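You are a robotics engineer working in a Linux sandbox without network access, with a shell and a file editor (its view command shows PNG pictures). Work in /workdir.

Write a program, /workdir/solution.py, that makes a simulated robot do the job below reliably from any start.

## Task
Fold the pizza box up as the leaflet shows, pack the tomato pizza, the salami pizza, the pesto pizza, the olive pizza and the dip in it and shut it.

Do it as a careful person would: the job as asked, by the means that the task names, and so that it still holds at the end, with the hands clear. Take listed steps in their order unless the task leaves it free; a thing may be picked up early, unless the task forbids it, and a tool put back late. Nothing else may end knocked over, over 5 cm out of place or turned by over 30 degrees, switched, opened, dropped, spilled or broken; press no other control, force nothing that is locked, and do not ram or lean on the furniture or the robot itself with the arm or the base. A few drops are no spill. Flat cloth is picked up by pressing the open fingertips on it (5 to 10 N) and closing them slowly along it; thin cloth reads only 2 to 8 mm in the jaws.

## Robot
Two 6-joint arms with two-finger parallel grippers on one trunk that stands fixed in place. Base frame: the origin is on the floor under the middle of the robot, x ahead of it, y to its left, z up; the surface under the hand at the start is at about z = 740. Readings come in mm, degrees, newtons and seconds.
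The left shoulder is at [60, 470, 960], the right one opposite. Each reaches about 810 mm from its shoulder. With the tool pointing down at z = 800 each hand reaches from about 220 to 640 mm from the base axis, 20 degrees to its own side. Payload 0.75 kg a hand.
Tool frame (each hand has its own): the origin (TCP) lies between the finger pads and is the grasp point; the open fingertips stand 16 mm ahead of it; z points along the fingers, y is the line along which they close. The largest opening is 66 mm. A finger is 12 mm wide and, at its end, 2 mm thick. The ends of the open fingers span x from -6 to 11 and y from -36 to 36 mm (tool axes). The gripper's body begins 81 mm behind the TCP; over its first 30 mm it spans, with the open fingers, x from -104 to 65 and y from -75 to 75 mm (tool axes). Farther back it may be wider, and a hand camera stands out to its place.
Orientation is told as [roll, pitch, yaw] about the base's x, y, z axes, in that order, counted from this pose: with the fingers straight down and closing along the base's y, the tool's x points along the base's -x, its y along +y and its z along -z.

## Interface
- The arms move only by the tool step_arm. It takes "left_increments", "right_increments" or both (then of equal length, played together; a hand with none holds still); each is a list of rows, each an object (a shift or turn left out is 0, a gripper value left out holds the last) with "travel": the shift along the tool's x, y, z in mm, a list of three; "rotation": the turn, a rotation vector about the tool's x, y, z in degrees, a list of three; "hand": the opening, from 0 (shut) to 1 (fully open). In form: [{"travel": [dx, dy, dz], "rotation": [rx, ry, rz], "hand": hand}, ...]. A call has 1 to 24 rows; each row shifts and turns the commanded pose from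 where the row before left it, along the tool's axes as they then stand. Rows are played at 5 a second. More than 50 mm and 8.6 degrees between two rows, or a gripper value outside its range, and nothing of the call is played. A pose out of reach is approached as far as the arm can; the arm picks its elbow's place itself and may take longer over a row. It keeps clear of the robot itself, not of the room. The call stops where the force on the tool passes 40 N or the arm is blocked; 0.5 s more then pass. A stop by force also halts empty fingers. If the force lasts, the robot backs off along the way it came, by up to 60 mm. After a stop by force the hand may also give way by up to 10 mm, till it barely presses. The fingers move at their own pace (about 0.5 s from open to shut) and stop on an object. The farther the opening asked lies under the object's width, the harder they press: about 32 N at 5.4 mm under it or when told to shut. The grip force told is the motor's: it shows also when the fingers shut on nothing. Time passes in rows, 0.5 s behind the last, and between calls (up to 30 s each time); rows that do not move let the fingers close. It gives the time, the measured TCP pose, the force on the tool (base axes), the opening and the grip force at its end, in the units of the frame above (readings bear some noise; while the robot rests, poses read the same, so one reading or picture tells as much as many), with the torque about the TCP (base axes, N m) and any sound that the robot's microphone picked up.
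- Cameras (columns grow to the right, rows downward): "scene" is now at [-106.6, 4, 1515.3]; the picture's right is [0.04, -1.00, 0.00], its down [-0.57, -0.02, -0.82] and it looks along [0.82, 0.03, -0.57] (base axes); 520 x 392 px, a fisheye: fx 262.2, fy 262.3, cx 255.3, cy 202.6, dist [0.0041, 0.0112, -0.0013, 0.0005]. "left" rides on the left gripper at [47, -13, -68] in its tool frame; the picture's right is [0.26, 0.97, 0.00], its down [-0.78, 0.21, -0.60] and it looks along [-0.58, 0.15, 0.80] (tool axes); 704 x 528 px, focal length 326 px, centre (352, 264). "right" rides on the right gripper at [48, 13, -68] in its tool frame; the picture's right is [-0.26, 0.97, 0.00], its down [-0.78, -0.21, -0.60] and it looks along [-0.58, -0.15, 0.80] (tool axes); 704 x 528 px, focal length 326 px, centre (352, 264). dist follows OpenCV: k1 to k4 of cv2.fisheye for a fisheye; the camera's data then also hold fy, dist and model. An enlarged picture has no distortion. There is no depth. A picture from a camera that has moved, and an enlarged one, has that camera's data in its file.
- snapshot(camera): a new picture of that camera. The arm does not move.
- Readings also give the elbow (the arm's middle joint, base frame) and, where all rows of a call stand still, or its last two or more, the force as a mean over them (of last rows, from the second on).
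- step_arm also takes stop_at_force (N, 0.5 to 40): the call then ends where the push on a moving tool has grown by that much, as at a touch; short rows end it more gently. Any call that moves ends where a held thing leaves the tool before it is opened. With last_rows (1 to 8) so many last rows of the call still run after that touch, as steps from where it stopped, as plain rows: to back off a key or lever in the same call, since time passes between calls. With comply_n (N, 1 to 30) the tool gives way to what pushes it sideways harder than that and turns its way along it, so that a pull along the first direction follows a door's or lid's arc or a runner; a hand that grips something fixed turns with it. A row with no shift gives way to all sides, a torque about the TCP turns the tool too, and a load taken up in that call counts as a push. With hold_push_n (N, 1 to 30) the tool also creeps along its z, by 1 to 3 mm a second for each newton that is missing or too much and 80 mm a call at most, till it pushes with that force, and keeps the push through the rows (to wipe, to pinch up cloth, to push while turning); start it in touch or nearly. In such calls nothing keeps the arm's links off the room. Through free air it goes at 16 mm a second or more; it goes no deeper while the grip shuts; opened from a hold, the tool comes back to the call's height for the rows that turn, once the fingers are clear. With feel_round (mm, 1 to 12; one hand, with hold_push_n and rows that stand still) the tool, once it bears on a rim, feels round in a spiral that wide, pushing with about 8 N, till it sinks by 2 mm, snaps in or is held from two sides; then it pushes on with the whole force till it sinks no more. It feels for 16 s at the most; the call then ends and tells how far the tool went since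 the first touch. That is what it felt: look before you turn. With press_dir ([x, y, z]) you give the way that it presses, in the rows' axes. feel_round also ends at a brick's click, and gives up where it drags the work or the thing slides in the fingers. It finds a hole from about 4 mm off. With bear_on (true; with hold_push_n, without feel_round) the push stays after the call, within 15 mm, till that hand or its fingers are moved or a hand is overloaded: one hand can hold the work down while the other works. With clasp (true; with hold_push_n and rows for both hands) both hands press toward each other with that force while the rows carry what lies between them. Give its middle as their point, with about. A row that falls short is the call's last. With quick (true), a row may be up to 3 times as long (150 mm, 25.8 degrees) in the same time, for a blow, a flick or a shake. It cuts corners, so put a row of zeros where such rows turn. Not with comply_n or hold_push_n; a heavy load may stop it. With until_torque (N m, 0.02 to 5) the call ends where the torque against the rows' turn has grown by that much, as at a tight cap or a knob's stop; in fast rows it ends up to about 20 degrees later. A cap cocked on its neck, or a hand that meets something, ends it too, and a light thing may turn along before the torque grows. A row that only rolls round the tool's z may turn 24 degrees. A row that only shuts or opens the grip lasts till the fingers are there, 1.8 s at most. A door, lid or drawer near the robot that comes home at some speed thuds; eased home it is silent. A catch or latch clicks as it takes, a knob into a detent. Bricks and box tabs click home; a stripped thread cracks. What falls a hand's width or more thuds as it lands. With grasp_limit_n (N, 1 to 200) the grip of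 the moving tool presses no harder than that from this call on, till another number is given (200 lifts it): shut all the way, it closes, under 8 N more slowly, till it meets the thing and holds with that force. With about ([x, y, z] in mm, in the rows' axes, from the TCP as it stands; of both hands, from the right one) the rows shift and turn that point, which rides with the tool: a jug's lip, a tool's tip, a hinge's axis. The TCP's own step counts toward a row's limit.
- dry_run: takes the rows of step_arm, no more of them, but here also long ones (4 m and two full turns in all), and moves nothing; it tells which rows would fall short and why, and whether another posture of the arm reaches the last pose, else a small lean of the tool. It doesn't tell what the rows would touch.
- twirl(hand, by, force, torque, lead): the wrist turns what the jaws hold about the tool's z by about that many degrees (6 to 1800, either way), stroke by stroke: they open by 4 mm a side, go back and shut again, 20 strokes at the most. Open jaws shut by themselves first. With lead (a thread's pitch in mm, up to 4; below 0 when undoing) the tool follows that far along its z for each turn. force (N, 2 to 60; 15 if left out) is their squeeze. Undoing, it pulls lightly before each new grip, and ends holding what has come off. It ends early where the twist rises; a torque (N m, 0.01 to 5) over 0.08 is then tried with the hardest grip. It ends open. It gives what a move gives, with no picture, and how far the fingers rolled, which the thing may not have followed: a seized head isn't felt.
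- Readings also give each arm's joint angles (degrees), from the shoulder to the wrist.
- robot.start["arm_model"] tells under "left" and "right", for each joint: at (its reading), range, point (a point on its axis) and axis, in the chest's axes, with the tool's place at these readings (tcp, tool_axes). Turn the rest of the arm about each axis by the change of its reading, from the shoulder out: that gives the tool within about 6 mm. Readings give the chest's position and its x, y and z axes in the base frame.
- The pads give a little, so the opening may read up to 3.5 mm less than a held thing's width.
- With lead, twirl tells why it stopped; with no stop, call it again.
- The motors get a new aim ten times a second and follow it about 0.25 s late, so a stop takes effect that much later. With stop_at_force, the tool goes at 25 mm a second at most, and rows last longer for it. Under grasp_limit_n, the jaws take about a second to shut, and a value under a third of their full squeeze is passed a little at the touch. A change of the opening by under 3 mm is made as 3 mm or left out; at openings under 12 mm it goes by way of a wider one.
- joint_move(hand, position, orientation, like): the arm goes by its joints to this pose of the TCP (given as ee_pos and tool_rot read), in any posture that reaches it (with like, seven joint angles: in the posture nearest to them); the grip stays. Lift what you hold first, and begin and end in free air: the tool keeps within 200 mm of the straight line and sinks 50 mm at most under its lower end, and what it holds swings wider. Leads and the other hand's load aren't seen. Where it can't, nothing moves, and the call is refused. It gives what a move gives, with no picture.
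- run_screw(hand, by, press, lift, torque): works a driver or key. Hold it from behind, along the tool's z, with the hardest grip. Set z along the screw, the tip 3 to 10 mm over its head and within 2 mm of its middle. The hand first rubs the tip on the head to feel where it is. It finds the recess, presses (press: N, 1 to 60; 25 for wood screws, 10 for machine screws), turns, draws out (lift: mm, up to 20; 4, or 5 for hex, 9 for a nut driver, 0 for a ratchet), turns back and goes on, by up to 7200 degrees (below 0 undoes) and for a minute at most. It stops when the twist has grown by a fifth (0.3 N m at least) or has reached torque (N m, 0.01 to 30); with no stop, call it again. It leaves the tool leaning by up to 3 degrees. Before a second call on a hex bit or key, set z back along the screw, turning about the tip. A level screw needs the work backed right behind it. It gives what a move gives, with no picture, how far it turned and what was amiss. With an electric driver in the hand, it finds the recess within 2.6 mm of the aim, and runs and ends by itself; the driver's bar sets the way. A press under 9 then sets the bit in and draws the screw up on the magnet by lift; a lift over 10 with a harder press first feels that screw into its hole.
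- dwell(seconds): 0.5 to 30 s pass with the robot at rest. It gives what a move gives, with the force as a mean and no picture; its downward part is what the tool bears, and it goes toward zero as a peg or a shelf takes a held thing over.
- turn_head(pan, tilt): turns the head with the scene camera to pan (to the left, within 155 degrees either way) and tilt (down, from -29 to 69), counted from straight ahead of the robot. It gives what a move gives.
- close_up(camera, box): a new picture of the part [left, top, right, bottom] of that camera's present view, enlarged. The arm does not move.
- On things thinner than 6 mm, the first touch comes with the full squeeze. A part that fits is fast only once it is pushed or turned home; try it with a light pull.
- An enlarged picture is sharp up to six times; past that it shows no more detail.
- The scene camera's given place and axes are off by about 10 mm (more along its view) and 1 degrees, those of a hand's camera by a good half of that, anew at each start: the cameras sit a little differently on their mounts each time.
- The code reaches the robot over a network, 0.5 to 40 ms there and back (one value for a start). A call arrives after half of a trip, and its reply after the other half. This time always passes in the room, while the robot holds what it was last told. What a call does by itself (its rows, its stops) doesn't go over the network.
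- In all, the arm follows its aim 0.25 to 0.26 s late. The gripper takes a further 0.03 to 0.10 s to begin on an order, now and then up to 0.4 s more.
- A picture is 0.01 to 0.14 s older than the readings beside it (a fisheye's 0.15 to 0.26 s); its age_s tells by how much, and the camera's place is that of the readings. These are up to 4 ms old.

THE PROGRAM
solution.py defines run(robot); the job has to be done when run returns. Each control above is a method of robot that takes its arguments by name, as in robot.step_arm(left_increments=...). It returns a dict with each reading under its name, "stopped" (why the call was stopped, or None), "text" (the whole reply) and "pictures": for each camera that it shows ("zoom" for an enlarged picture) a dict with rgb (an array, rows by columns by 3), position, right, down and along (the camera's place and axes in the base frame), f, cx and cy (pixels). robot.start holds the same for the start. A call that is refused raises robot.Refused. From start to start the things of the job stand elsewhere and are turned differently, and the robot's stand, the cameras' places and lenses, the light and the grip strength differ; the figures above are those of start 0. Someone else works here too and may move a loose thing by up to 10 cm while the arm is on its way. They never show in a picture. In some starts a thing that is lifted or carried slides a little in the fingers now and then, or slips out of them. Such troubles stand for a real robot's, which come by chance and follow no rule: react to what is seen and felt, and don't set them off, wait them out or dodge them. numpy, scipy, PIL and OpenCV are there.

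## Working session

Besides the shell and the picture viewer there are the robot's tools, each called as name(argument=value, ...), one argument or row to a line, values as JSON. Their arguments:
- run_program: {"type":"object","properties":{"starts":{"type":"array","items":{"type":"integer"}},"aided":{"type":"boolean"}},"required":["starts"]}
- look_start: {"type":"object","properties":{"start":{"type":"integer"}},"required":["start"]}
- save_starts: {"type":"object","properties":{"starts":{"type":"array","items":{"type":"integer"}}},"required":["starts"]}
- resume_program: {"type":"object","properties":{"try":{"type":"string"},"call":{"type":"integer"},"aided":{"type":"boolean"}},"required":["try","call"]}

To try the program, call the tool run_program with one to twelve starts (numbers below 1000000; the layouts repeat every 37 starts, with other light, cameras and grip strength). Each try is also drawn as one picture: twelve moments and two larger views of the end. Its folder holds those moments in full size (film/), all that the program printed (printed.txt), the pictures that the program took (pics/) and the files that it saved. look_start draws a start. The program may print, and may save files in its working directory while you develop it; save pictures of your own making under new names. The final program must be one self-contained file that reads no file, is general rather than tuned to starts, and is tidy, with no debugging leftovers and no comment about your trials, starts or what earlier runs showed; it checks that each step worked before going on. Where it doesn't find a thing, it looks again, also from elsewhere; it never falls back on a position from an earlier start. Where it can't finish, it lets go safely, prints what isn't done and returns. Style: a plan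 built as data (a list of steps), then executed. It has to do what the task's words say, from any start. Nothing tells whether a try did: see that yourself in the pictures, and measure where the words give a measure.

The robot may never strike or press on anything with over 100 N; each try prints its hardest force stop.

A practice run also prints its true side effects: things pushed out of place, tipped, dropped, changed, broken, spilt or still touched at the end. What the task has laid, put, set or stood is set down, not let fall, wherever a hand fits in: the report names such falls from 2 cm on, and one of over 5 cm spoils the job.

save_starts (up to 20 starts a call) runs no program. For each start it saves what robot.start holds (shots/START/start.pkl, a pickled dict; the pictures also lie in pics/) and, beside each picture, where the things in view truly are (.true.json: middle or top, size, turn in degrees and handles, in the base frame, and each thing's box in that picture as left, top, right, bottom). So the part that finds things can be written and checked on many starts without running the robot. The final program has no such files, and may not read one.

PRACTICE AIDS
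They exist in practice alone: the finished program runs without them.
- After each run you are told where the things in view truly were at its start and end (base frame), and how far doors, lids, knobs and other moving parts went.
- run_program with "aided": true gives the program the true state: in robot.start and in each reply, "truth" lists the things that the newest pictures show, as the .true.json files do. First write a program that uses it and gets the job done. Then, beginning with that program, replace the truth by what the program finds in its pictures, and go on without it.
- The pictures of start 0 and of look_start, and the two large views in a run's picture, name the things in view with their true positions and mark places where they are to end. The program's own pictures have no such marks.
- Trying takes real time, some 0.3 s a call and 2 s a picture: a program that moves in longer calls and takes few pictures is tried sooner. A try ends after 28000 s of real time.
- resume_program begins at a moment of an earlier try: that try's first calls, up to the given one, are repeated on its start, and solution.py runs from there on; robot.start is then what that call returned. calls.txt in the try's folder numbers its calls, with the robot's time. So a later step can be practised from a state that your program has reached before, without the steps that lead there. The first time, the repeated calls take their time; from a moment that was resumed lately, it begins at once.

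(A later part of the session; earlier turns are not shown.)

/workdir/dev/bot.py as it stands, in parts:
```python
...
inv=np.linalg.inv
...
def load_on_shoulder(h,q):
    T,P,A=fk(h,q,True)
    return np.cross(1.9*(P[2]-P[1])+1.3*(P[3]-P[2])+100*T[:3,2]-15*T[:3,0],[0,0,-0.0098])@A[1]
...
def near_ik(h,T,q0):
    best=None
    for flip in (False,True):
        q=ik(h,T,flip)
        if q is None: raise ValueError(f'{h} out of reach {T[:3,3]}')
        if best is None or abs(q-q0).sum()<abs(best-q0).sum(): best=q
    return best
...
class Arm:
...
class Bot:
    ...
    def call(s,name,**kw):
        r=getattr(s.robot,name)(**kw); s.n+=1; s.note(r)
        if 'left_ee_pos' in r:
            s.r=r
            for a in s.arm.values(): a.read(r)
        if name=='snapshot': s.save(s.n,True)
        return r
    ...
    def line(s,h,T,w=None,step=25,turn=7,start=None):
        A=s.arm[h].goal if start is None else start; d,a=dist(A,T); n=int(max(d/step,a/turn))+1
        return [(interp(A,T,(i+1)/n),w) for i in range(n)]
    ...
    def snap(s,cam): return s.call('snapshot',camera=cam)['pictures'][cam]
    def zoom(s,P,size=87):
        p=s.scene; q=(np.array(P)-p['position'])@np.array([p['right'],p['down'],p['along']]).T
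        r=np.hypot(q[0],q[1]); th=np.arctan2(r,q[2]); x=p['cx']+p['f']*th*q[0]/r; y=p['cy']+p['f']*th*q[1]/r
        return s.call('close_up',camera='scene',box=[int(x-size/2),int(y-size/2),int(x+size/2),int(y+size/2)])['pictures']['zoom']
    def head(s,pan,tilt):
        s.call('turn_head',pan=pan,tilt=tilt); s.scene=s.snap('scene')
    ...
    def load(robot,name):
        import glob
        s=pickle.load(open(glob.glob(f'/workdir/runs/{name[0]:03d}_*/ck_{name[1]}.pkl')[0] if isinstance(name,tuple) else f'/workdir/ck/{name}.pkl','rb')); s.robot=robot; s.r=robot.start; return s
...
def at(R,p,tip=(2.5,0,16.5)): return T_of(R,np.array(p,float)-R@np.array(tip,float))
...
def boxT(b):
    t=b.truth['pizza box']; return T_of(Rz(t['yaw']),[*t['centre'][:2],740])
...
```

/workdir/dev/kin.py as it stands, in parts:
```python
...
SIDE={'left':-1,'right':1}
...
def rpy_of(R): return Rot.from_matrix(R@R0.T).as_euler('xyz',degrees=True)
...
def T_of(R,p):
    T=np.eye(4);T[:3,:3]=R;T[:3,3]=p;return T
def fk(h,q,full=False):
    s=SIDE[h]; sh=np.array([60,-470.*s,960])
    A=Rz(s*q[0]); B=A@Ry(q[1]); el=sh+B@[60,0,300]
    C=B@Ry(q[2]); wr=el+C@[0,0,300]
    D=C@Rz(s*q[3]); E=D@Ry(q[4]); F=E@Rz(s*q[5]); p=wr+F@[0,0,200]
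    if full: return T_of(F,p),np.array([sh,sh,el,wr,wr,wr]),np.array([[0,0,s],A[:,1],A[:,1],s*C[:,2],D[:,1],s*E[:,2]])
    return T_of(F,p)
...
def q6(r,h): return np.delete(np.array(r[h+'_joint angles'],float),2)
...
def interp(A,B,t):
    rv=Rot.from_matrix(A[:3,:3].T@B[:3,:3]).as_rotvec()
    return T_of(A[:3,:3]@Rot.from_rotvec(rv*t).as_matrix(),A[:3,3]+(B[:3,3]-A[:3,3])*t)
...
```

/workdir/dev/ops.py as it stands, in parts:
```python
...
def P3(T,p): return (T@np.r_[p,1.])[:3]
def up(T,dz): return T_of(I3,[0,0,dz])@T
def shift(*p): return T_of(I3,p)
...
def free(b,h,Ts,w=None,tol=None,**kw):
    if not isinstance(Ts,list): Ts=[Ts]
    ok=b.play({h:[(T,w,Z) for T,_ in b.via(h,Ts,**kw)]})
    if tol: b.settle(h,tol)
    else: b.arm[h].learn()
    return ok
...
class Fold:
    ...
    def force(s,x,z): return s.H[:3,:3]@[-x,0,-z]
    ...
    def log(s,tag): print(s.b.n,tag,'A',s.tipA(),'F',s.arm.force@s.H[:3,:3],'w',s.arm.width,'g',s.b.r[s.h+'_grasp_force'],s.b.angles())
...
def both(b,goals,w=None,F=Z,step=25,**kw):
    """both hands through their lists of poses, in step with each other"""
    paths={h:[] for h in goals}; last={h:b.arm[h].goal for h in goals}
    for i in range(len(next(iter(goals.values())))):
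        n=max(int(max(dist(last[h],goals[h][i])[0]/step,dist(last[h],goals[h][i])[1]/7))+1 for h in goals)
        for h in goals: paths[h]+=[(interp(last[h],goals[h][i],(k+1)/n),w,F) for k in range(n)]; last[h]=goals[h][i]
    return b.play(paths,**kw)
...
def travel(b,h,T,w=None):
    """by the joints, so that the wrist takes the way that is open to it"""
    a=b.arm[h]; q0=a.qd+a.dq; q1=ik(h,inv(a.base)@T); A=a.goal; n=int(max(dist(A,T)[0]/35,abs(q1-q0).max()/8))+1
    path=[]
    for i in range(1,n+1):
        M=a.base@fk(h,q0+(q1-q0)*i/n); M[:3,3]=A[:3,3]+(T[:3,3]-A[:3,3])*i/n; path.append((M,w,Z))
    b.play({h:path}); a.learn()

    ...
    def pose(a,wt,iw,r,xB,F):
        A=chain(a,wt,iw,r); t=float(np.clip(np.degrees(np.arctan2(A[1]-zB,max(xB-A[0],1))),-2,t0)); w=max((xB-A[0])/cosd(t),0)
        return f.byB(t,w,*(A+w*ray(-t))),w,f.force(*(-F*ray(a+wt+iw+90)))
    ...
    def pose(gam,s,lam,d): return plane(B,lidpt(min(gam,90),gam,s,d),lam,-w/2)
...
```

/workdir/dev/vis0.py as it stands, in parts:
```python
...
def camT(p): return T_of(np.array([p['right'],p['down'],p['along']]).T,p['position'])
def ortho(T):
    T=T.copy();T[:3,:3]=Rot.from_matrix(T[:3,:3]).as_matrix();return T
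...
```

```bash
cd /workdir; cat > solution.py <<'E'
import sys,time
sys.path.insert(0,'/workdir/dev')
from ops import *
Arm.learn=lambda s:None
CAL=pickle.load(open('/workdir/dev/cal_start0.pkl','rb')); SUR=pickle.load(open('/workdir/dev/survey.pkl','rb'))
def tilt(rx,ry,yaw): return Rot.from_rotvec([rx,ry,0],degrees=True).as_matrix()@Rz(yaw)@R0
NOM=T_of(Rz(0),[325,-50,740])
def ok(h,T):
    q=ik(h,T)
    if q is None or q[2]<40 or q[2]>150 or abs(q[4])<25 or q[4]>112 or abs(q[3])>120 or abs(q[5])>160: return False
    return 250<T[0,3]<500 and T[2,3]>835 and T[2,3]-16>800 and P3(T,[0,0,-130])[0]>190 and T[1,3]*SIDE[h]<300
def aimed(h,B,c):
    R=tilt(*c[2:5]); M=CAL[h]['mount']
    for k in (1,.75,.5,.25,0):
        T=at(R,P3(interp(NOM,B,k),[c[0],c[1],0]),P3(M,[0,-0.25*c[5],c[5]]))
        if ok(h,T): return T
def run(robot):
    b=Bot(robot); log=[]; pics=[]; rng=np.random.default_rng(1); t0=time.time()
    PK={h:T_of(R0,[260,-400*SIDE[h],980]) for h in SIDE}
    def rec(h,tag): a=b.arm[h]; log.append((h,tag,a.qd.copy(),a.sense.copy(),a.q.copy(),ik(h,a.cmd),a.force.copy()))
    both(b,{h:[PK[h]] for h in SIDE})
    for h in SIDE: rec(h,'pre')
    for h in SIDE:
        a=b.arm[h]; T=up(PK[h],-30); r=b.call('joint_move',hand=h,position=list(T[:3,3]),orientation=list(rpy_of(T[:3,:3]))); a.cmd=T; a.qd=ik(h,T); a.goal=T; rec(h,'jm'); print(h,a.q-a.qd)
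        free(b,h,PK[h]); rec(h,'post')
    b.head(0,55); B=boxT(b); pics.append(('scene',b.r,b.scene)); pics.append(('zoom',b.r,b.zoom([420,40,740],190)))
    for h in SIDE:
        Ts=[aimed(h,B,c) for c in SUR[h][:12]]; a=b.arm[h]
        while Ts:
            T=Ts.pop(int(np.argmin([abs(ik(h,T)-a.qd).max() for T in Ts])))
            travel(b,h,T); rec(h,'travel'); p=b.snap(h); pics.append((h,b.r,p))
            for i in range(2): free(b,h,shift(*rng.uniform(-20,20,2),rng.uniform(0,30))@T@T_of(Rot.from_rotvec(rng.normal(0,3,3),degrees=True).as_matrix(),Z)); rec(h,'small')
        travel(b,h,PK[h]); rec(h,'travel')
    pics.append(('zoom',b.r,b.zoom([420,40,740],190))); b.snap('scene')
    pickle.dump(dict(log=log,pics=[(h,{k:v for k,v in r.items() if k not in('pictures','truth')},p) for h,r,p in pics],truth=b.truth),open('data.pkl','wb')); print('real',time.time()-t0,b.n)
E
```

```text
(no output)
```

run_program(
  starts=[2,9,10,11],
  aided=true,
)

```text
start 2: the program ran to its end; ended at 146 s after 111 calls; force stops 0; side effects: none; picture: runs/069_start2/film.png
truly, at the start (base frame, mm): pizza box middle [271.0, 4.0, 741.0], turned 1.0 degrees; tomato pizza middle [528.0, 186.0, 759.0], turned -87.0 degrees; pizza box inside top [271.0, 5.0, 743.0], turned 1.0 degrees; salami pizza middle [528.0, 88.0, 759.0], turned -92.0 degrees; pesto pizza middle [527.0, -10.0, 759.0], turned -88.0 degrees; olive pizza middle [527.0, -108.0, 759.0], turned -93.0 degrees; dip middle [527.0, -199.0, 763.0], turned -90.0 degrees; pizza box wall top middle [273.0, -141.0, 741.0], turned to -0.0 degrees (shut 90.0, open 0.0); pizza box front wall middle [273.0, -113.0, 741.0], turned to -0.0 degrees (shut 90.0, open 0.0); pizza box right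 front ear middle [384.0, -112.0, 741.0], turned to -0.0 degrees (shut 90.0, open 0.0); pizza box inner wall middle [274.0, -169.0, 741.0], turned to 0.0 degrees (shut 90.0, open 0.0); pizza box right side middle [382.0, 6.0, 741.0], turned to 0.0 degrees (shut 90.0, open 0.0); pizza box back wall middle [268.0, 120.0, 741.0], turned to -0.0 degrees (shut 90.0, open 0.0); pizza box right back ear middle [380.0, 122.0, 741.0], turned to 0.0 degrees (shut 90.0, open 0.0); pizza box right lid wing middle [368.0, 237.0, 741.0], turned to 0.0 degrees (shut 90.0, open 0.0); pizza box lid middle [266.0, 232.0, 741.0], turned to 0.0 degrees (shut 90.0, open 0.0)
truly, at the end (base frame, mm): pizza box middle [271.0, 4.0, 741.0], turned 1.0 degrees; tomato pizza middle [528.0, 186.0, 759.0], turned -87.0 degrees; pizza box inside top [271.0, 5.0, 743.0], turned 1.0 degrees; salami pizza middle [528.0, 88.0, 759.0], turned -92.0 degrees; pesto pizza middle [527.0, -10.0, 759.0], turned -88.0 degrees; olive pizza middle [527.0, -108.0, 759.0], turned -93.0 degrees; dip middle [527.0, -199.0, 763.0], turned -90.0 degrees; battery barrel middle [298.0, -397.0, 783.0], turned -90.0 degrees; slim battery middle [298.0, -449.0, 769.0], turned 180.0 degrees; slim battery middle [298.0, -489.0, 769.0], turned 180.0 degrees; cell holder middle [298.0, -437.0, 753.0], turned -90.0 degrees; microphone handle middle [418.0, -407.0, 792.0], turned -90.0 degrees; pizza box lid flap middle [264.0, 339.0, 741.0], turned to 0.0 degrees (shut 90.0, open 0.0); pizza box lid middle [266.0, 232.0, 741.0], turned to 0.0 degrees (shut 90.0, open 0.0); pizza box left lid wing middle [165.0, 233.0, 741.0], turned to 0.0 degrees (shut 90.0, open 0.0); pizza box right lid wing middle [368.0, 237.0, 741.0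], turned to 0.0 degrees (shut 90.0, open 0.0)
truly, parts that move: pizza box wall top turns from 90 (shut) to 0 (open) degrees: -0 at the start, -0 to -0 on the way, -0 at the end; pizza box front wall turns from 90 (shut) to 0 (open) degrees: -0 at the start, -0 to -0 on the way, -0 at the end; pizza box right front ear turns from 90 (shut) to 0 (open) degrees: -0 at the start, -0 to -0 on the way, -0 at the end; pizza box inner wall turns from 90 (shut) to 0 (open) degrees: 0 at the start, 0 to 0 on the way, 0 at the end; pizza box right side turns from 90 (shut) to 0 (open) degrees: 0 at the start, 0 to 0 on the way, 0 at the end; pizza box back wall turns from 90 (shut) to 0 (open) degrees: -0 at the start, -0 to -0 on the way, -0 at the end; pizza box right back ear turns from 90 (shut) to 0 (open) degrees: 0 at the start, 0 to 0 on the way, 0 at the end; pizza box right lid wing turns from 90 (shut) to 0 (open) degrees: 0 at the start, 0 to 0 on the way, 0 at the end
left [-0.  -0.2 -0.2  0.1  0.3  0.1]
right [-0.2 -0.3 -0.1  0.2  0.3 -0.3]
real 114.28776788711548 111

start 9: the program ran to its end; ended at 144 s after 111 calls; force stops 0; side effects: none; picture: runs/069_start9/film.png
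truly, at the start (base frame, mm): pizza box middle [320.0, -123.0, 741.0], turned 12.0 degrees; tomato pizza middle [567.0, 25.0, 759.0], turned -87.0 degrees; pizza box inside top [320.0, -121.0, 743.0], turned 12.0 degrees; salami pizza middle [567.0, -73.0, 759.0], turned -92.0 degrees; pesto pizza middle [568.0, -171.0, 759.0], turned -88.0 degrees; olive pizza middle [568.0, -269.0, 759.0], turned -93.0 degrees; dip middle [569.0, -360.0, 763.0], turned -90.0 degrees; pizza box right back ear middle [404.0, 15.0, 741.0], turned to 0.0 degrees (shut 90.0, open 0.0); pizza box back wall middle [295.0, -9.0, 741.0], turned to -0.0 degrees (shut 90.0, open 0.0); pizza box right lid wing middle [370.0, 125.0, 741.0], turned to 0.0 degrees (shut 90.0, open 0.0); pizza box lid middle [271.0, 100.0, 741.0], turned to -0.0 degrees (shut 90.0, open 0.0); pizza box inner wall middle [357.0, -292.0, 741.0], turned to -0.0 degrees (shut 90.0, open 0.0); pizza box right side middle [429.0, -99.0, 741.0], turned to 0.0 degrees (shut 90.0, open 0.0); pizza box wall top middle [351.0, -265.0, 741.0], turned to -0.0 degrees (shut 90.0, open 0.0); pizza box front wall middle [345.0, -237.0, 741.0], turned to -0.0 degrees (shut 90.0, open 0.0); pizza box left front ear middle [236.0, -261.0, 741.0], turned to -0.0 degrees (shut 90.0, open 0.0)
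truly, at the end (base frame, mm): pizza box middle [320.0, -123.0, 741.0], turned 12.0 degrees; tomato pizza middle [567.0, 25.0, 759.0], turned -87.0 degrees; pizza box inside top [320.0, -121.0, 743.0], turned 12.0 degrees; salami pizza middle [567.0, -73.0, 759.0], turned -92.0 degrees; pesto pizza middle [568.0, -171.0, 759.0], turned -88.0 degrees; olive pizza middle [568.0, -269.0, 759.0], turned -93.0 degrees; dip middle [569.0, -360.0, 763.0], turned -90.0 degrees; pizza box left front ear middle [236.0, -261.0, 741.0], turned to -0.0 degrees (shut 90.0, open 0.0); pizza box inner wall middle [357.0, -292.0, 741.0], turned to -0.0 degrees (shut 90.0, open 0.0); pizza box wall top middle [351.0, -265.0, 741.0], turned to -0.0 degrees (shut 90.0, open 0.0); battery barrel middle [348.0, -597.0, 783.0], turned -90.0 degrees; pizza box front wall middle [345.0, -237.0, 741.0], turned to -0.0 degrees (shut 90.0, open 0.0); pizza box lid flap middle [248.0, 205.0, 741.0], turned to 0.0 degrees (shut 90.0, open 0.0); slim battery middle [348.0, -649.0, 769.0], turned -180.0 degrees; cell holder middle [348.0, -637.0, 753.0], turned -90.0 degrees; microphone handle middle [468.0, -607.0, 792.0], turned -90.0 degrees
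truly, parts that move: pizza box right back ear turns from 90 (shut) to 0 (open) degrees: 0 at the start, 0 to 0 on the way, 0 at the end; pizza box back wall turns from 90 (shut) to 0 (open) degrees: -0 at the start, -0 to -0 on the way, -0 at the end; pizza box right lid wing turns from 90 (shut) to 0 (open) degrees: 0 at the start, 0 to 0 on the way, 0 at the end; pizza box lid turns from 90 (shut) to 0 (open) degrees: -0 at the start, -0 to -0 on the way, -0 at the end; pizza box inner wall turns from 90 (shut) to 0 (open) degrees: -0 at the start, -0 to -0 on the way, -0 at the end; pizza box right side turns from 90 (shut) to 0 (open) degrees: 0 at the start, 0 to 0 on the way, 0 at the end; pizza box wall top turns from 90 (shut) to 0 (open) degrees: -0 at the start, -0 to -0 on the way, -0 at the end; pizza box front wall turns from 90 (shut) to 0 (open) degrees: -0 at the start, -0 to -0 on the way, -0 at the end
left [-0.3 -0.2 -0.3  0.3  0.5 -0.4]
right [-0.1 -0.3 -0.1 -0.1  0.4 -0.1]
real 110.94417381286621 111

start 10: the program ran to its end; ended at 148 s after 111 calls; force stops 0; side effects: none; picture: runs/069_start10/film.png
truly, at the start (base frame, mm): pizza box middle [301.0, -15.0, 741.0], turned 29.0 degrees; tomato pizza middle [522.0, 266.0, 759.0], turned -82.0 degrees; pizza box inside top [301.0, -13.0, 743.0], turned 29.0 degrees; salami pizza middle [531.0, 169.0, 759.0], turned -87.0 degrees; pesto pizza middle [539.0, 71.0, 759.0], turned -83.0 degrees; olive pizza middle [547.0, -27.0, 759.0], turned -88.0 degrees; dip middle [555.0, -117.0, 763.0], turned -85.0 degrees; microphone capsule middle [298.0, -722.0, 763.0], turned 180.0 degrees; capsule holder middle [298.0, -722.0, 748.0], turned -90.0 degrees; microphone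 dock middle [378.0, -607.0, 755.0], turned -90.0 degrees; channel ring middle [448.0, -722.0, 744.0], turned 180.0 degrees; pizza box right back ear middle [343.0, 141.0, 741.0], turned to 0.0 degrees (shut 90.0, open 0.0); pizza box right lid wing middle [278.0, 237.0, 741.0], turned to 0.0 degrees (shut 90.0, open 0.0); pizza box back wall middle [245.0, 87.0, 741.0], turned to -0.0 degrees (shut 90.0, open 0.0); pizza box right side middle [399.0, 39.0, 741.0], turned to 0.0 degrees (shut 90.0, open 0.0); pizza box lid middle [191.0, 185.0, 741.0], turned to -0.0 degrees (shut 90.0, open 0.0)
truly, at the end (base frame, mm): pizza box middle [301.0, -15.0, 741.0], turned 29.0 degrees; tomato pizza middle [522.0, 266.0, 759.0], turned -82.0 degrees; pizza box inside top [301.0, -13.0, 743.0], turned 29.0 degrees; salami pizza middle [531.0, 169.0, 759.0], turned -87.0 degrees; pesto pizza middle [539.0, 71.0, 759.0], turned -83.0 degrees; olive pizza middle [547.0, -27.0, 759.0], turned -88.0 degrees; dip middle [555.0, -117.0, 763.0], turned -85.0 degrees; battery barrel middle [298.0, -397.0, 783.0], turned -90.0 degrees; slim battery middle [298.0, -449.0, 769.0], turned 180.0 degrees; slim battery middle [298.0, -489.0, 769.0], turned 180.0 degrees; cell holder middle [298.0, -437.0, 753.0], turned -90.0 degrees; microphone handle middle [418.0, -407.0, 792.0], turned -90.0 degrees; pizza box right lid wing middle [278.0, 237.0, 741.0], turned to 0.0 degrees (shut 90.0, open 0.0); pizza box lid flap middle [139.0, 279.0, 741.0], turned to 0.0 degrees (shut 90.0, open 0.0); six-sided ring middle [448.0, -492.0, 744.0], turned -90.0 degrees; pizza box left front ear middle [261.0, -172.0, 741.0], turned to -0.0 degrees (shut 90.0, open 0.0)
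truly, parts that move: pizza box right back ear turns from 90 (shut) to 0 (open) degrees: 0 at the start, 0 to 0 on the way, 0 at the end; pizza box right lid wing turns from 90 (shut) to 0 (open) degrees: 0 at the start, 0 to 0 on the way, 0 at the end; pizza box back wall turns from 90 (shut) to 0 (open) degrees: -0 at the start, -0 to -0 on the way, -0 at the end; pizza box right side turns from 90 (shut) to 0 (open) degrees: 0 at the start, 0 to 0 on the way, 0 at the end; pizza box lid turns from 90 (shut) to 0 (open) degrees: -0 at the start, -0 to -0 on the way, -0 at the end; pizza box left front ear turns from 90 (shut) to 0 (open) degrees: -0 at the start, -0 to -0 on the way, -0 at the end; pizza box inner wall turns from 90 (shut) to 0 (open) degrees: -0 at the start, -0 to -0 on the way, -0 at the end; pizza box lid flap turns from 90 (shut) to 0 (open) degrees: 0 at the start, 0 to 0 on the way, 0 at the end
left [ 0.1 -0.5  0.1  0.   0.1  0.3]
right [-0.1  0.  -0.3  0.1  0.4  0.1]
real 114.51651310920715 111

start 11: the program ran to its end; ended at 142 s after 109 calls; force stops 0; side effects: none; picture: runs/069_start11/film.png
truly, at the start (base frame, mm): pizza box middle [289.0, 62.0, 741.0], turned -27.0 degrees; tomato pizza middle [563.0, -284.0, 759.0], turned 95.0 degrees; pizza box inside top [290.0, 64.0, 743.0], turned -27.0 degrees; salami pizza middle [559.0, -186.0, 759.0], turned 90.0 degrees; pesto pizza middle [555.0, -88.0, 759.0], turned 94.0 degrees; olive pizza middle [552.0, 10.0, 759.0], turned 89.0 degrees; dip middle [548.0, 101.0, 763.0], turned 92.0 degrees; microphone capsule middle [298.0, -722.0, 763.0], turned 180.0 degrees; capsule holder middle [298.0, -722.0, 748.0], turned -90.0 degrees; microphone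 dock middle [378.0, -607.0, 755.0], turned -90.0 degrees; pizza box back wall middle [342.0, 167.0, 741.0], turned to -0.0 degrees (shut 90.0, open 0.0); channel ring middle [448.0, -722.0, 744.0], turned 180.0 degrees; pizza box right side middle [389.0, 12.0, 741.0], turned to 0.0 degrees (shut 90.0, open 0.0); pizza box right back ear middle [441.0, 116.0, 741.0], turned to 0.0 degrees (shut 90.0, open 0.0); pizza box left side middle [189.0, 113.0, 741.0], turned to 0.0 degrees (shut 90.0, open 0.0); pizza box left back ear middle [242.0, 216.0, 741.0], turned to 0.0 degrees (shut 90.0, open 0.0)
truly, at the end (base frame, mm): pizza box middle [289.0, 62.0, 741.0], turned -27.0 degrees; tomato pizza middle [563.0, -284.0, 759.0], turned 95.0 degrees; pizza box inside top [290.0, 64.0, 743.0], turned -27.0 degrees; salami pizza middle [559.0, -186.0, 759.0], turned 90.0 degrees; pesto pizza middle [555.0, -88.0, 759.0], turned 94.0 degrees; olive pizza middle [552.0, 10.0, 759.0], turned 89.0 degrees; dip middle [548.0, 101.0, 763.0], turned 92.0 degrees; battery barrel middle [298.0, -397.0, 783.0], turned -90.0 degrees; slim battery middle [298.0, -449.0, 769.0], turned 180.0 degrees; slim battery middle [298.0, -489.0, 769.0], turned 180.0 degrees; cell holder middle [298.0, -437.0, 753.0], turned -90.0 degrees; microphone handle middle [418.0, -407.0, 792.0], turned -90.0 degrees; pizza box left lid wing middle [303.0, 315.0, 741.0], turned to 0.0 degrees (shut 90.0, open 0.0); pizza box left back ear middle [242.0, 216.0, 741.0], turned to 0.0 degrees (shut 90.0, open 0.0); pizza box lid flap middle [440.0, 362.0, 741.0], turned to 0.0 degrees (shut 90.0, open 0.0); pizza box lid middle [392.0, 266.0, 741.0], turned to 0.0 degrees (shut 90.0, open 0.0)
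truly, parts that move: pizza box back wall turns from 90 (shut) to 0 (open) degrees: -0 at the start, -0 to -0 on the way, -0 at the end; pizza box right side turns from 90 (shut) to 0 (open) degrees: 0 at the start, 0 to 0 on the way, 0 at the end; pizza box right back ear turns from 90 (shut) to 0 (open) degrees: 0 at the start, 0 to 0 on the way, 0 at the end; pizza box left side turns from 90 (shut) to 0 (open) degrees: 0 at the start, 0 to 0 on the way, 0 at the end; pizza box left back ear turns from 90 (shut) to 0 (open) degrees: 0 at the start, 0 to 0 on the way, 0 at the end; pizza box left lid wing turns from 90 (shut) to 0 (open) degrees: 0 at the start, 0 to 0 on the way, 0 at the end; pizza box lid flap turns from 90 (shut) to 0 (open) degrees: 0 at the start, 0 to 0 on the way, 0 at the end; pizza box lid turns from 90 (shut) to 0 (open) degrees: 0 at the start, 0 to 0 on the way, 0 at the end
left [-0.2 -0.1 -0.3  0.   0.6 -0.1]
right [ 0.3 -0.1 -0.4 -0.1  0.5  0.3]
real 110.95299005508423 109
```

```bash
cd /workdir; cat > sv.py <<'E'
import sys,pickle;sys.path.insert(0,'dev')
from bot import *
import cv2
np.set_printoptions(precision=2,suppress=True,linewidth=200)
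rows=[]
for s in (2,9,10,11):
    d=pickle.load(open(f'runs/069_start{s}/data.pkl','rb'))
    for h in SIDE:
        L=[l for l in d['log'] if l[0]==h]
        print(s,h,'pre',L[0][4]-L[0][2],'post',L[2][4]-L[2][2])
        for l in L[3:]: rows.append((s,h,l[1],l[2],l[3],l[4],l[5],load_on_shoulder(h,l[2])))
        E=np.array([l[4]-l[2] for l in L[3:]]); tipe=np.array([np.linalg.norm(P3) for P3 in [(fk(h,l[4])-fk(h,l[2]))[:3,3] for l in L[3:]]])
        print('    mean',E.mean(0),'sd',E.std(0),'tip',np.median(tipe).round(1),tipe.max().round(1))
im=np.full((600,1800,3),255,np.uint8)
for s,h,tag,qd,se,q,qc,g in rows:
    e=q-qc
    for j in range(6):
        x=g if j==1 else qd[j]/20+5 if j!=2 else None
        if j==2:
            T,P,A=fk(h,qd,True); x=3*np.cross(1.3*(P[3]-P[2])+100*T[:3,2]-15*T[:3,0],[0,0,-0.0098])@A[2]
        col=(0,0,255) if se[j]>0.9 else (255,0,0) if se[j]<-0.9 else (0,200,0)
        cv2.circle(im,(int(j*300+60+x*16),int(300-e[j]*130)),3,col,-1 if tag=='small' else 1)
for j in range(6): cv2.line(im,(j*300,0),(j*300,600),(0,0,0))
for y in (-2,-1,0,1,2): cv2.line(im,(0,300-130*y),(1800,300-130*y),(180,180,180))
cv2.imwrite('m.png',im)
E
python3 sv.py
```

```text
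2 left pre [-0.23  0.65 -0.    0.56 -0.31 -0.38] post [-0.02  0.91  0.46  0.12 -0.15 -0.06]
    mean [ 0.02  0.91  0.38  0.03 -0.06 -0.09] sd [0.14 0.24 0.33 0.3  0.24 0.34] tip 8.3 12.5
2 right pre [-0.13 -0.19  0.46  0.65 -0.27 -0.4 ] post [-0.01  0.84  0.36  0.08 -0.06  0.06]
    mean [ 0.01  0.98  0.18 -0.08 -0.05  0.03] sd [0.12 0.19 0.33 0.33 0.28 0.27] tip 9.4 12.4
9 left pre [-0.23 -0.18  0.35  0.65 -0.18 -0.5 ] post [-0.1   0.96  0.53 -0.02 -0.32 -0.1 ]
    mean [-0.04  0.88  0.41 -0.06 -0.07  0.01] sd [0.1  0.2  0.31 0.27 0.2  0.25] tip 9.2 13.2
9 right pre [-0.24  0.06  0.21 -0.06 -0.15 -0.32] post [-0.08  0.71  0.46 -0.08 -0.18 -0.06]
    mean [-0.05  0.87  0.39 -0.07 -0.12 -0.04] sd [0.12 0.13 0.21 0.32 0.24 0.29] tip 8.6 11.9
10 left pre [-0.2   0.01  0.19  0.39 -0.02 -0.19] post [-0.07  0.91  0.5   0.02 -0.15  0.12]
    mean [ 0.04  0.95  0.35  0.01 -0.1   0.01] sd [0.21 0.2  0.24 0.27 0.27 0.3 ] tip 8.5 12.0
10 right pre [ 0.18  0.63  0.38 -0.9  -0.17  0.41] post [ 0.1   1.02  0.23 -0.04  0.14  0.21]
    mean [-0.    0.93  0.33  0.03 -0.04 -0.1 ] sd [0.11 0.18 0.29 0.29 0.24 0.32] tip 10.0 13.7
11 left pre [-0.58  0.09  0.14  0.95 -0.01 -0.92] post [-0.11  1.17  0.41  0.28 -0.2  -0.18]
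    mean [ 0.09  0.89  0.38 -0.05 -0.04  0.04] sd [0.19 0.23 0.28 0.29 0.27 0.3 ] tip 8.8 11.9
11 right pre [ 0.15  0.76  0.53 -0.9  -0.46  0.58] post [ 0.01  1.03  0.34  0.06 -0.01  0.09]
    mean [ 0.02  0.86  0.54 -0.03 -0.12 -0.01] sd [0.13 0.36 0.66 0.35 0.41 0.31] tip 9.9 14.7
```

View /workdir/m.png

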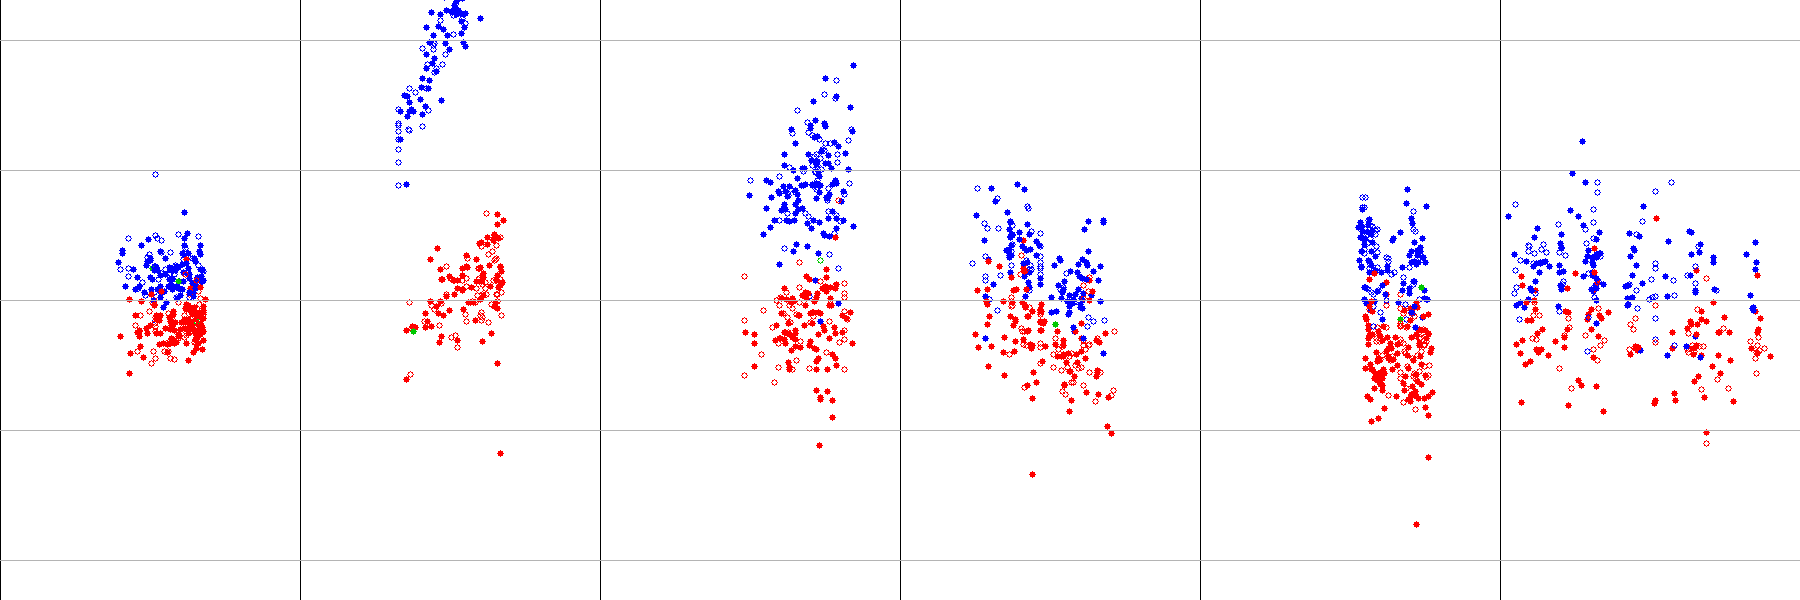

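```bash
cd /workdir; cat > sv.py <<'E'
import sys,pickle;sys.path.insert(0,'dev')
from bot import *
from scipy.optimize import least_squares
np.set_printoptions(precision=2,suppress=True,linewidth=200)
rows=[]
for s in (2,9,10,11):
    d=pickle.load(open(f'runs/069_start{s}/data.pkl','rb'))
    for h in SIDE:
        L=[l for l in d['log'] if l[0]==h]
        for l in L[2:]: rows.append((s,h,l[1],l[2],l[3],l[4],l[5],l[6]))
def basis(h,q):
    T,P,A=fk(h,q,True); g=np.array([0,0,-0.0098]); out=np.zeros((6,5))
    for k,(v,n) in enumerate(((P[2]-P[1],2),(P[3]-P[2],3),(100*T[:3,2],6),(100*T[:3,0],6),(100*T[:3,1]*SIDE[h],6))): out[:n,k]=A[:n]@np.cross(v,g)
    return out
Bz=np.array([basis(r[1],r[5]) for r in rows]); E=np.array([r[5]-r[6] for r in rows]); S=np.array([r[4] for r in rows])
key=np.array([f'{r[0]}{r[1][0]}' for r in rows]); tag=np.array([r[2] for r in rows])
for j in range(6):
    g=Bz[:,j]@[1.9,1.3,1,-.15,0]
    X=np.c_[Bz[:,j],np.ones(len(E)),-S[:,j],-S[:,j]*abs(g)]
    r=least_squares(lambda x:np.r_[X@x-E[:,j],x*1e-3],np.zeros(8),loss='soft_l1',f_scale=0.1); res=-r.fun[:-8]
    print(j,r.x,'sd',res.std().round(2),'mad',(1.48*np.median(abs(res))).round(2),'travel',res[tag=='travel'].std().round(2),'small',res[tag=='small'].std().round(2))
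    print('   per run mean',np.array([res[key==k].mean() for k in dict.fromkeys(key)]),'fric',np.array([-(res*S[:,j])[key==k].mean() for k in dict.fromkeys(key)]))
    print('   seq',res[key=='9l'][:22])
E
python3 sv.py
```

```text
0 [0.  0.  0.  0.  0.  0.  0.2 0. ] sd 0.14 mad 0.13 travel 0.16 small 0.13
   per run mean [ 0.02  0.01 -0.05 -0.05  0.04  0.    0.08  0.02] fric [-0.03 -0.    0.01  0.04  0.05 -0.02  0.02 -0.04]
   seq [-0.13  0.25 -0.21 -0.    0.01 -0.07 -0.12 -0.05 -0.06  0.05  0.03  0.03 -0.1  -0.14 -0.13 -0.01  0.13  0.06 -0.07  0.05 -0.01 -0.03]
1 [ 0.35  0.18  0.16 -0.02 -0.02  0.15  0.53  0.1 ] sd 0.21 mad 0.2 travel 0.18 small 0.23
   per run mean [-0.02  0.06 -0.02 -0.07  0.01  0.03 -0.02 -0.03] fric [ 0.01 -0.07  0.02 -0.08  0.04 -0.1   0.06  0.12]
   seq [ 0.02 -0.02 -0.1   0.04  0.04  0.02  0.04 -0.06 -0.07  0.04 -0.08  0.07  0.06 -0.06 -0.1   0.17  0.11  0.14 -0.11 -0.16 -0.28 -0.11]
2 [0.   0.12 0.05 0.06 0.04 0.08 0.43 0.03] sd 0.34 mad 0.25 travel 0.28 small 0.38
   per run mean [ 0.03 -0.19  0.03  0.03  0.01 -0.06  0.    0.16] fric [ 0.04 -0.07  0.04 -0.02 -0.04 -0.05  0.03  0.18]
   seq [ 0.06  0.21  0.02  0.21  0.03  0.2   0.01  0.3   0.21  0.14  0.1  -0.17  0.02  0.16  0.11 -0.31 -0.07 -0.15  0.32  0.26  0.44  0.24]
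3 [ 0.    0.    0.42 -0.06  0.    0.    0.23  0.05] sd 0.24 mad 0.2 travel 0.22 small 0.25
   per run mean [ 0.05 -0.05 -0.03 -0.04  0.02  0.07  0.01 -0.01] fric [ 0.03  0.03  0.04  0.06  0.   -0.11 -0.02  0.06]
   seq [-0.02 -0.15  0.4  -0.45 -0.4  -0.28 -0.13  0.05 -0.15 -0.11 -0.24 -0.18  0.02  0.12 -0.02 -0.04  0.15  0.05  0.09 -0.02 -0.16 -0.36]
4 [ 0.    0.    0.2  -0.08 -0.01 -0.01  0.36 -0.02] sd 0.24 mad 0.25 travel 0.21 small 0.26
   per run mean [ 0.02  0.01 -0.01 -0.05 -0.02  0.01  0.03 -0.06] fric [-0.08  0.05 -0.08  0.04  0.07 -0.07 -0.    0.09]
   seq [-0.27 -0.15 -0.18 -0.49  0.08 -0.29 -0.12  0.03 -0.33  0.01 -0.27  0.05  0.2  -0.02 -0.23  0.39 -0.35 -0.08 -0.03 -0.3  -0.3  -0.04]
5 [ 0.    0.    0.   -0.17  0.05 -0.04  0.24  0.3 ] sd 0.27 mad 0.22 travel 0.26 small 0.28
   per run mean [-0.06  0.05  0.04 -0.02  0.05 -0.05  0.06 -0.02] fric [ 0.06 -0.04  0.04 -0.05 -0.05  0.06  0.01  0.07]
   seq [-0.15  0.01 -0.38  0.57  0.36  0.09  0.04 -0.02 -0.22 -0.08 -0.02  0.05 -0.    0.19 -0.11  0.12  0.25 -0.16  0.15  0.    0.44  0.13]
```

```bash
cd /workdir; cat >> sv.py <<'E'
R=np.zeros_like(E)
for j in range(6):
    g=Bz[:,j]@[1.9,1.3,1,-.15,0]
    X=np.c_[Bz[:,j],np.ones(len(E)),-S[:,j],-S[:,j]*abs(g)]
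    r=least_squares(lambda x:np.r_[X@x-E[:,j],x*1e-3],np.zeros(8),loss='soft_l1',f_scale=0.1); R[:,j]=-r.fun[:-8]
tip=np.array([(fk(r[1],r[5])-fk(r[1],r[5]-x))[:3,3] for r,x in zip(rows,R)]); print('tip sd',tip.std(0),np.percentile(np.linalg.norm(tip,axis=1),[50,90,99]))
print(np.corrcoef(R.T))
Q=np.array([r[3] for r in rows]); D=np.diff(Q,axis=0,prepend=Q[:1])
import cv2
im=np.full((800,1800,3),255,np.uint8)
for j in range(6):
    print(j,'autocorr',np.corrcoef(R[1:,j],R[:-1,j])[0,1].round(2))
    for i in range(len(R)):
        cv2.circle(im,(int(j*300+150+np.arcsinh(D[i,j])*28),int(200-R[i,j]*200)),2,(0,0,255) if tag[i]=='small' else (255,0,0),-1)
        if key[i]=='9l': cv2.circle(im,(int(j*300+150+(rows[i][5][j]-np.median(Q[key=='9l',j]))*(3 if j<5 else 1)),int(600-R[i,j]*200)),3,(0,0,255) if S[i,j]>0 else (255,0,0),-1)
    cv2.line(im,(j*300,0),(j*300,800),(0,0,0))
cv2.imwrite('m.png',im)
F=np.array([r[7] for r in rows])
E
python3 sv.py | tail -14
```

```text
   seq [-0.15  0.01 -0.38  0.57  0.36  0.09  0.04 -0.02 -0.22 -0.08 -0.02  0.05 -0.    0.19 -0.11  0.12  0.25 -0.16  0.15  0.    0.44  0.13]
tip sd [0.86 0.96 0.98] [1.3  2.44 3.51]
[[ 1.    0.02 -0.01 -0.09 -0.02  0.47]
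 [ 0.02  1.   -0.77  0.04  0.5  -0.02]
 [-0.01 -0.77  1.   -0.01 -0.65 -0.02]
 [-0.09  0.04 -0.01  1.   -0.01 -0.61]
 [-0.02  0.5  -0.65 -0.01  1.   -0.02]
 [ 0.47 -0.02 -0.02 -0.61 -0.02  1.  ]]
0 autocorr 0.31
1 autocorr 0.26
2 autocorr 0.23
3 autocorr 0.08
4 autocorr -0.01
5 autocorr 0.1
```

View /workdir/m.png

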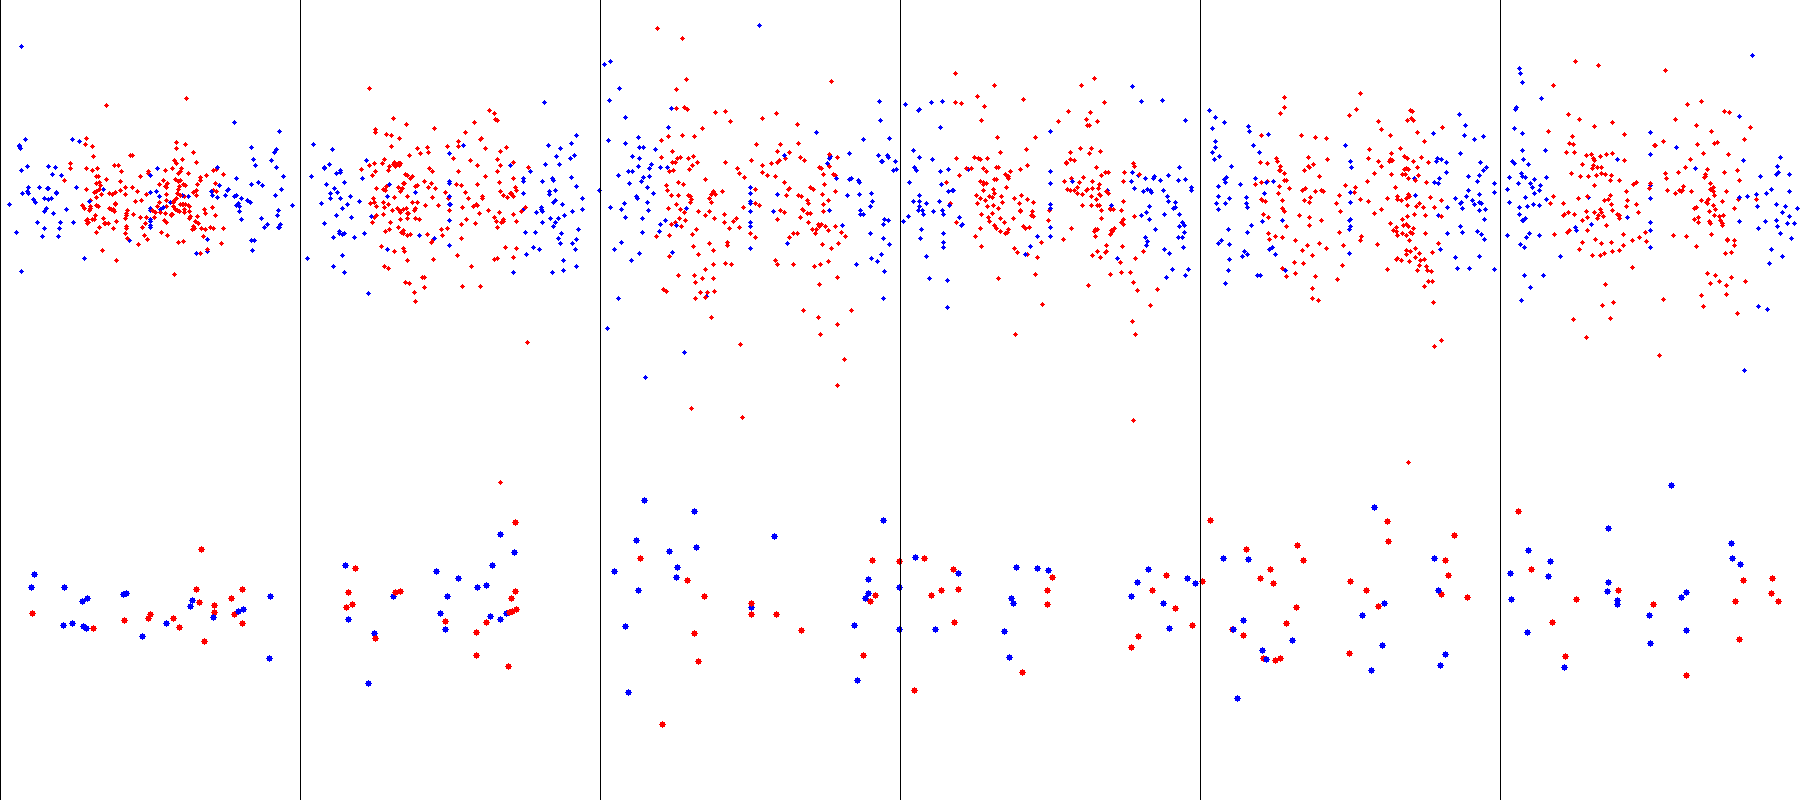

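```bash
cd /workdir; cat > t3.py <<'E'
import sys,pickle;sys.path.insert(0,'dev')
from bot import *
import vis0
np.set_printoptions(precision=3,suppress=True,linewidth=200)
for s in (2,9):
    d=pickle.load(open(f'runs/069_start{s}/data.pkl','rb'))
    for hh in SIDE:
        E=[];M=[]
        for h,r,p in d['pics']:
            if h==hh:
                q=q6(r,h); E.append(near_ik(h,pose(r,h),q)-q); m=inv(pose(r,h))@vis0.ortho(vis0.camT(p)); M.append(np.r_[m[:3,3],Rot.from_matrix(m[:3,:3]).as_rotvec(degrees=True)])
        print(s,hh,np.mean(E,0),np.std(E,0)); print('   mount',np.mean(M,0),np.std(M,0),r['chest position'],r['chest axes'],p['f'])
print(d['pics'][5][1]['text'])
E
python3 t3.py
```

```text
2 left [-0.003 -0.098  0.062  0.015  0.013  0.04 ] [0.044 0.047 0.054 0.078 0.056 0.088]
   mount [ 47.69  -12.644 -68.426 -31.169 -24.022  72.476] [0.478 0.298 0.17  0.039 0.086 0.038] [0.0, -0.0, 960.1] [[1.0, 0.0, 0.0], [0.0, 1.0, 0.0], [0.0, 0.0, 1.0]] 645.8
2 right [-0.019 -0.129  0.094 -0.013  0.017  0.082] [0.049 0.045 0.071 0.1   0.073 0.076]
   mount [ 47.467  12.73  -68.753 -25.705 -33.345 100.83 ] [0.446 0.641 0.213 0.076 0.064 0.079] [0.0, -0.0, 960.1] [[1.0, 0.0, 0.0], [0.0, 1.0, 0.0], [0.0, 0.0, 1.0]] 645.8
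9 left [-0.013 -0.083  0.07   0.008  0.056  0.043] [0.038 0.045 0.077 0.066 0.054 0.051]
   mount [ 47.697 -12.56  -68.493 -31.137 -24.006  72.44 ] [0.548 0.394 0.186 0.045 0.06  0.036] [0.0, -0.2, 960.0] [[1.0, 0.0, 0.0], [0.0, 1.0, 0.0], [0.0, 0.0, 1.0]] 646.2
9 right [ 0.01  -0.091  0.102  0.025  0.008  0.04 ] [0.05  0.056 0.059 0.088 0.068 0.063]
   mount [ 47.946  12.553 -68.692 -25.706 -33.37  100.815] [0.552 0.553 0.219 0.079 0.077 0.047] [0.0, -0.2, 960.0] [[1.0, 0.0, 0.0], [0.0, 1.0, 0.0], [0.0, 0.0, 1.0]] 646.2
clock: 28.8
left_ee_pos: [336.3, 120.5, 878.7]
left_tool_rot: [-45.4, 1.2, -90.0]
left_force: [5.4, -3.4, -1.9]
left_wrist_torque: [0.05, 0.04, 0.0]
left_width: 66.0
left_grasp_force: 0.0
left_joint angles: [40.1, 48.1, 0.0, 60.8, 27.9, 107.2, -49.9]
left_elbow: [261.0, 301.1, 1116.1]
right_ee_pos: [260.3, -401.0, 979.4]
right_tool_rot: [-0.3, 0.4, -0.1]
right_force: [0.2, 0.9, -0.3]
right_wrist_torque: [0.02, -0.02, -0.01]
right_width: 66.0
right_grasp_force: 0.1
right_joint angles: [19.1, -25.7, 0.0, 130.6, -0.1, 75.6, 19.2]
right_elbow: [-12.2, -495.0, 1256.0]
left joints allow a turn about the tool's z of: [120.0, -220.0]
chest position: [0.0, -0.2, 960.0]
chest axes: [[1.0, 0.0, 0.0], [0.0, 1.0, 0.0], [0.0, 0.0, 1.0]]
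head pan, tilt: [-0.1, 54.9]
```

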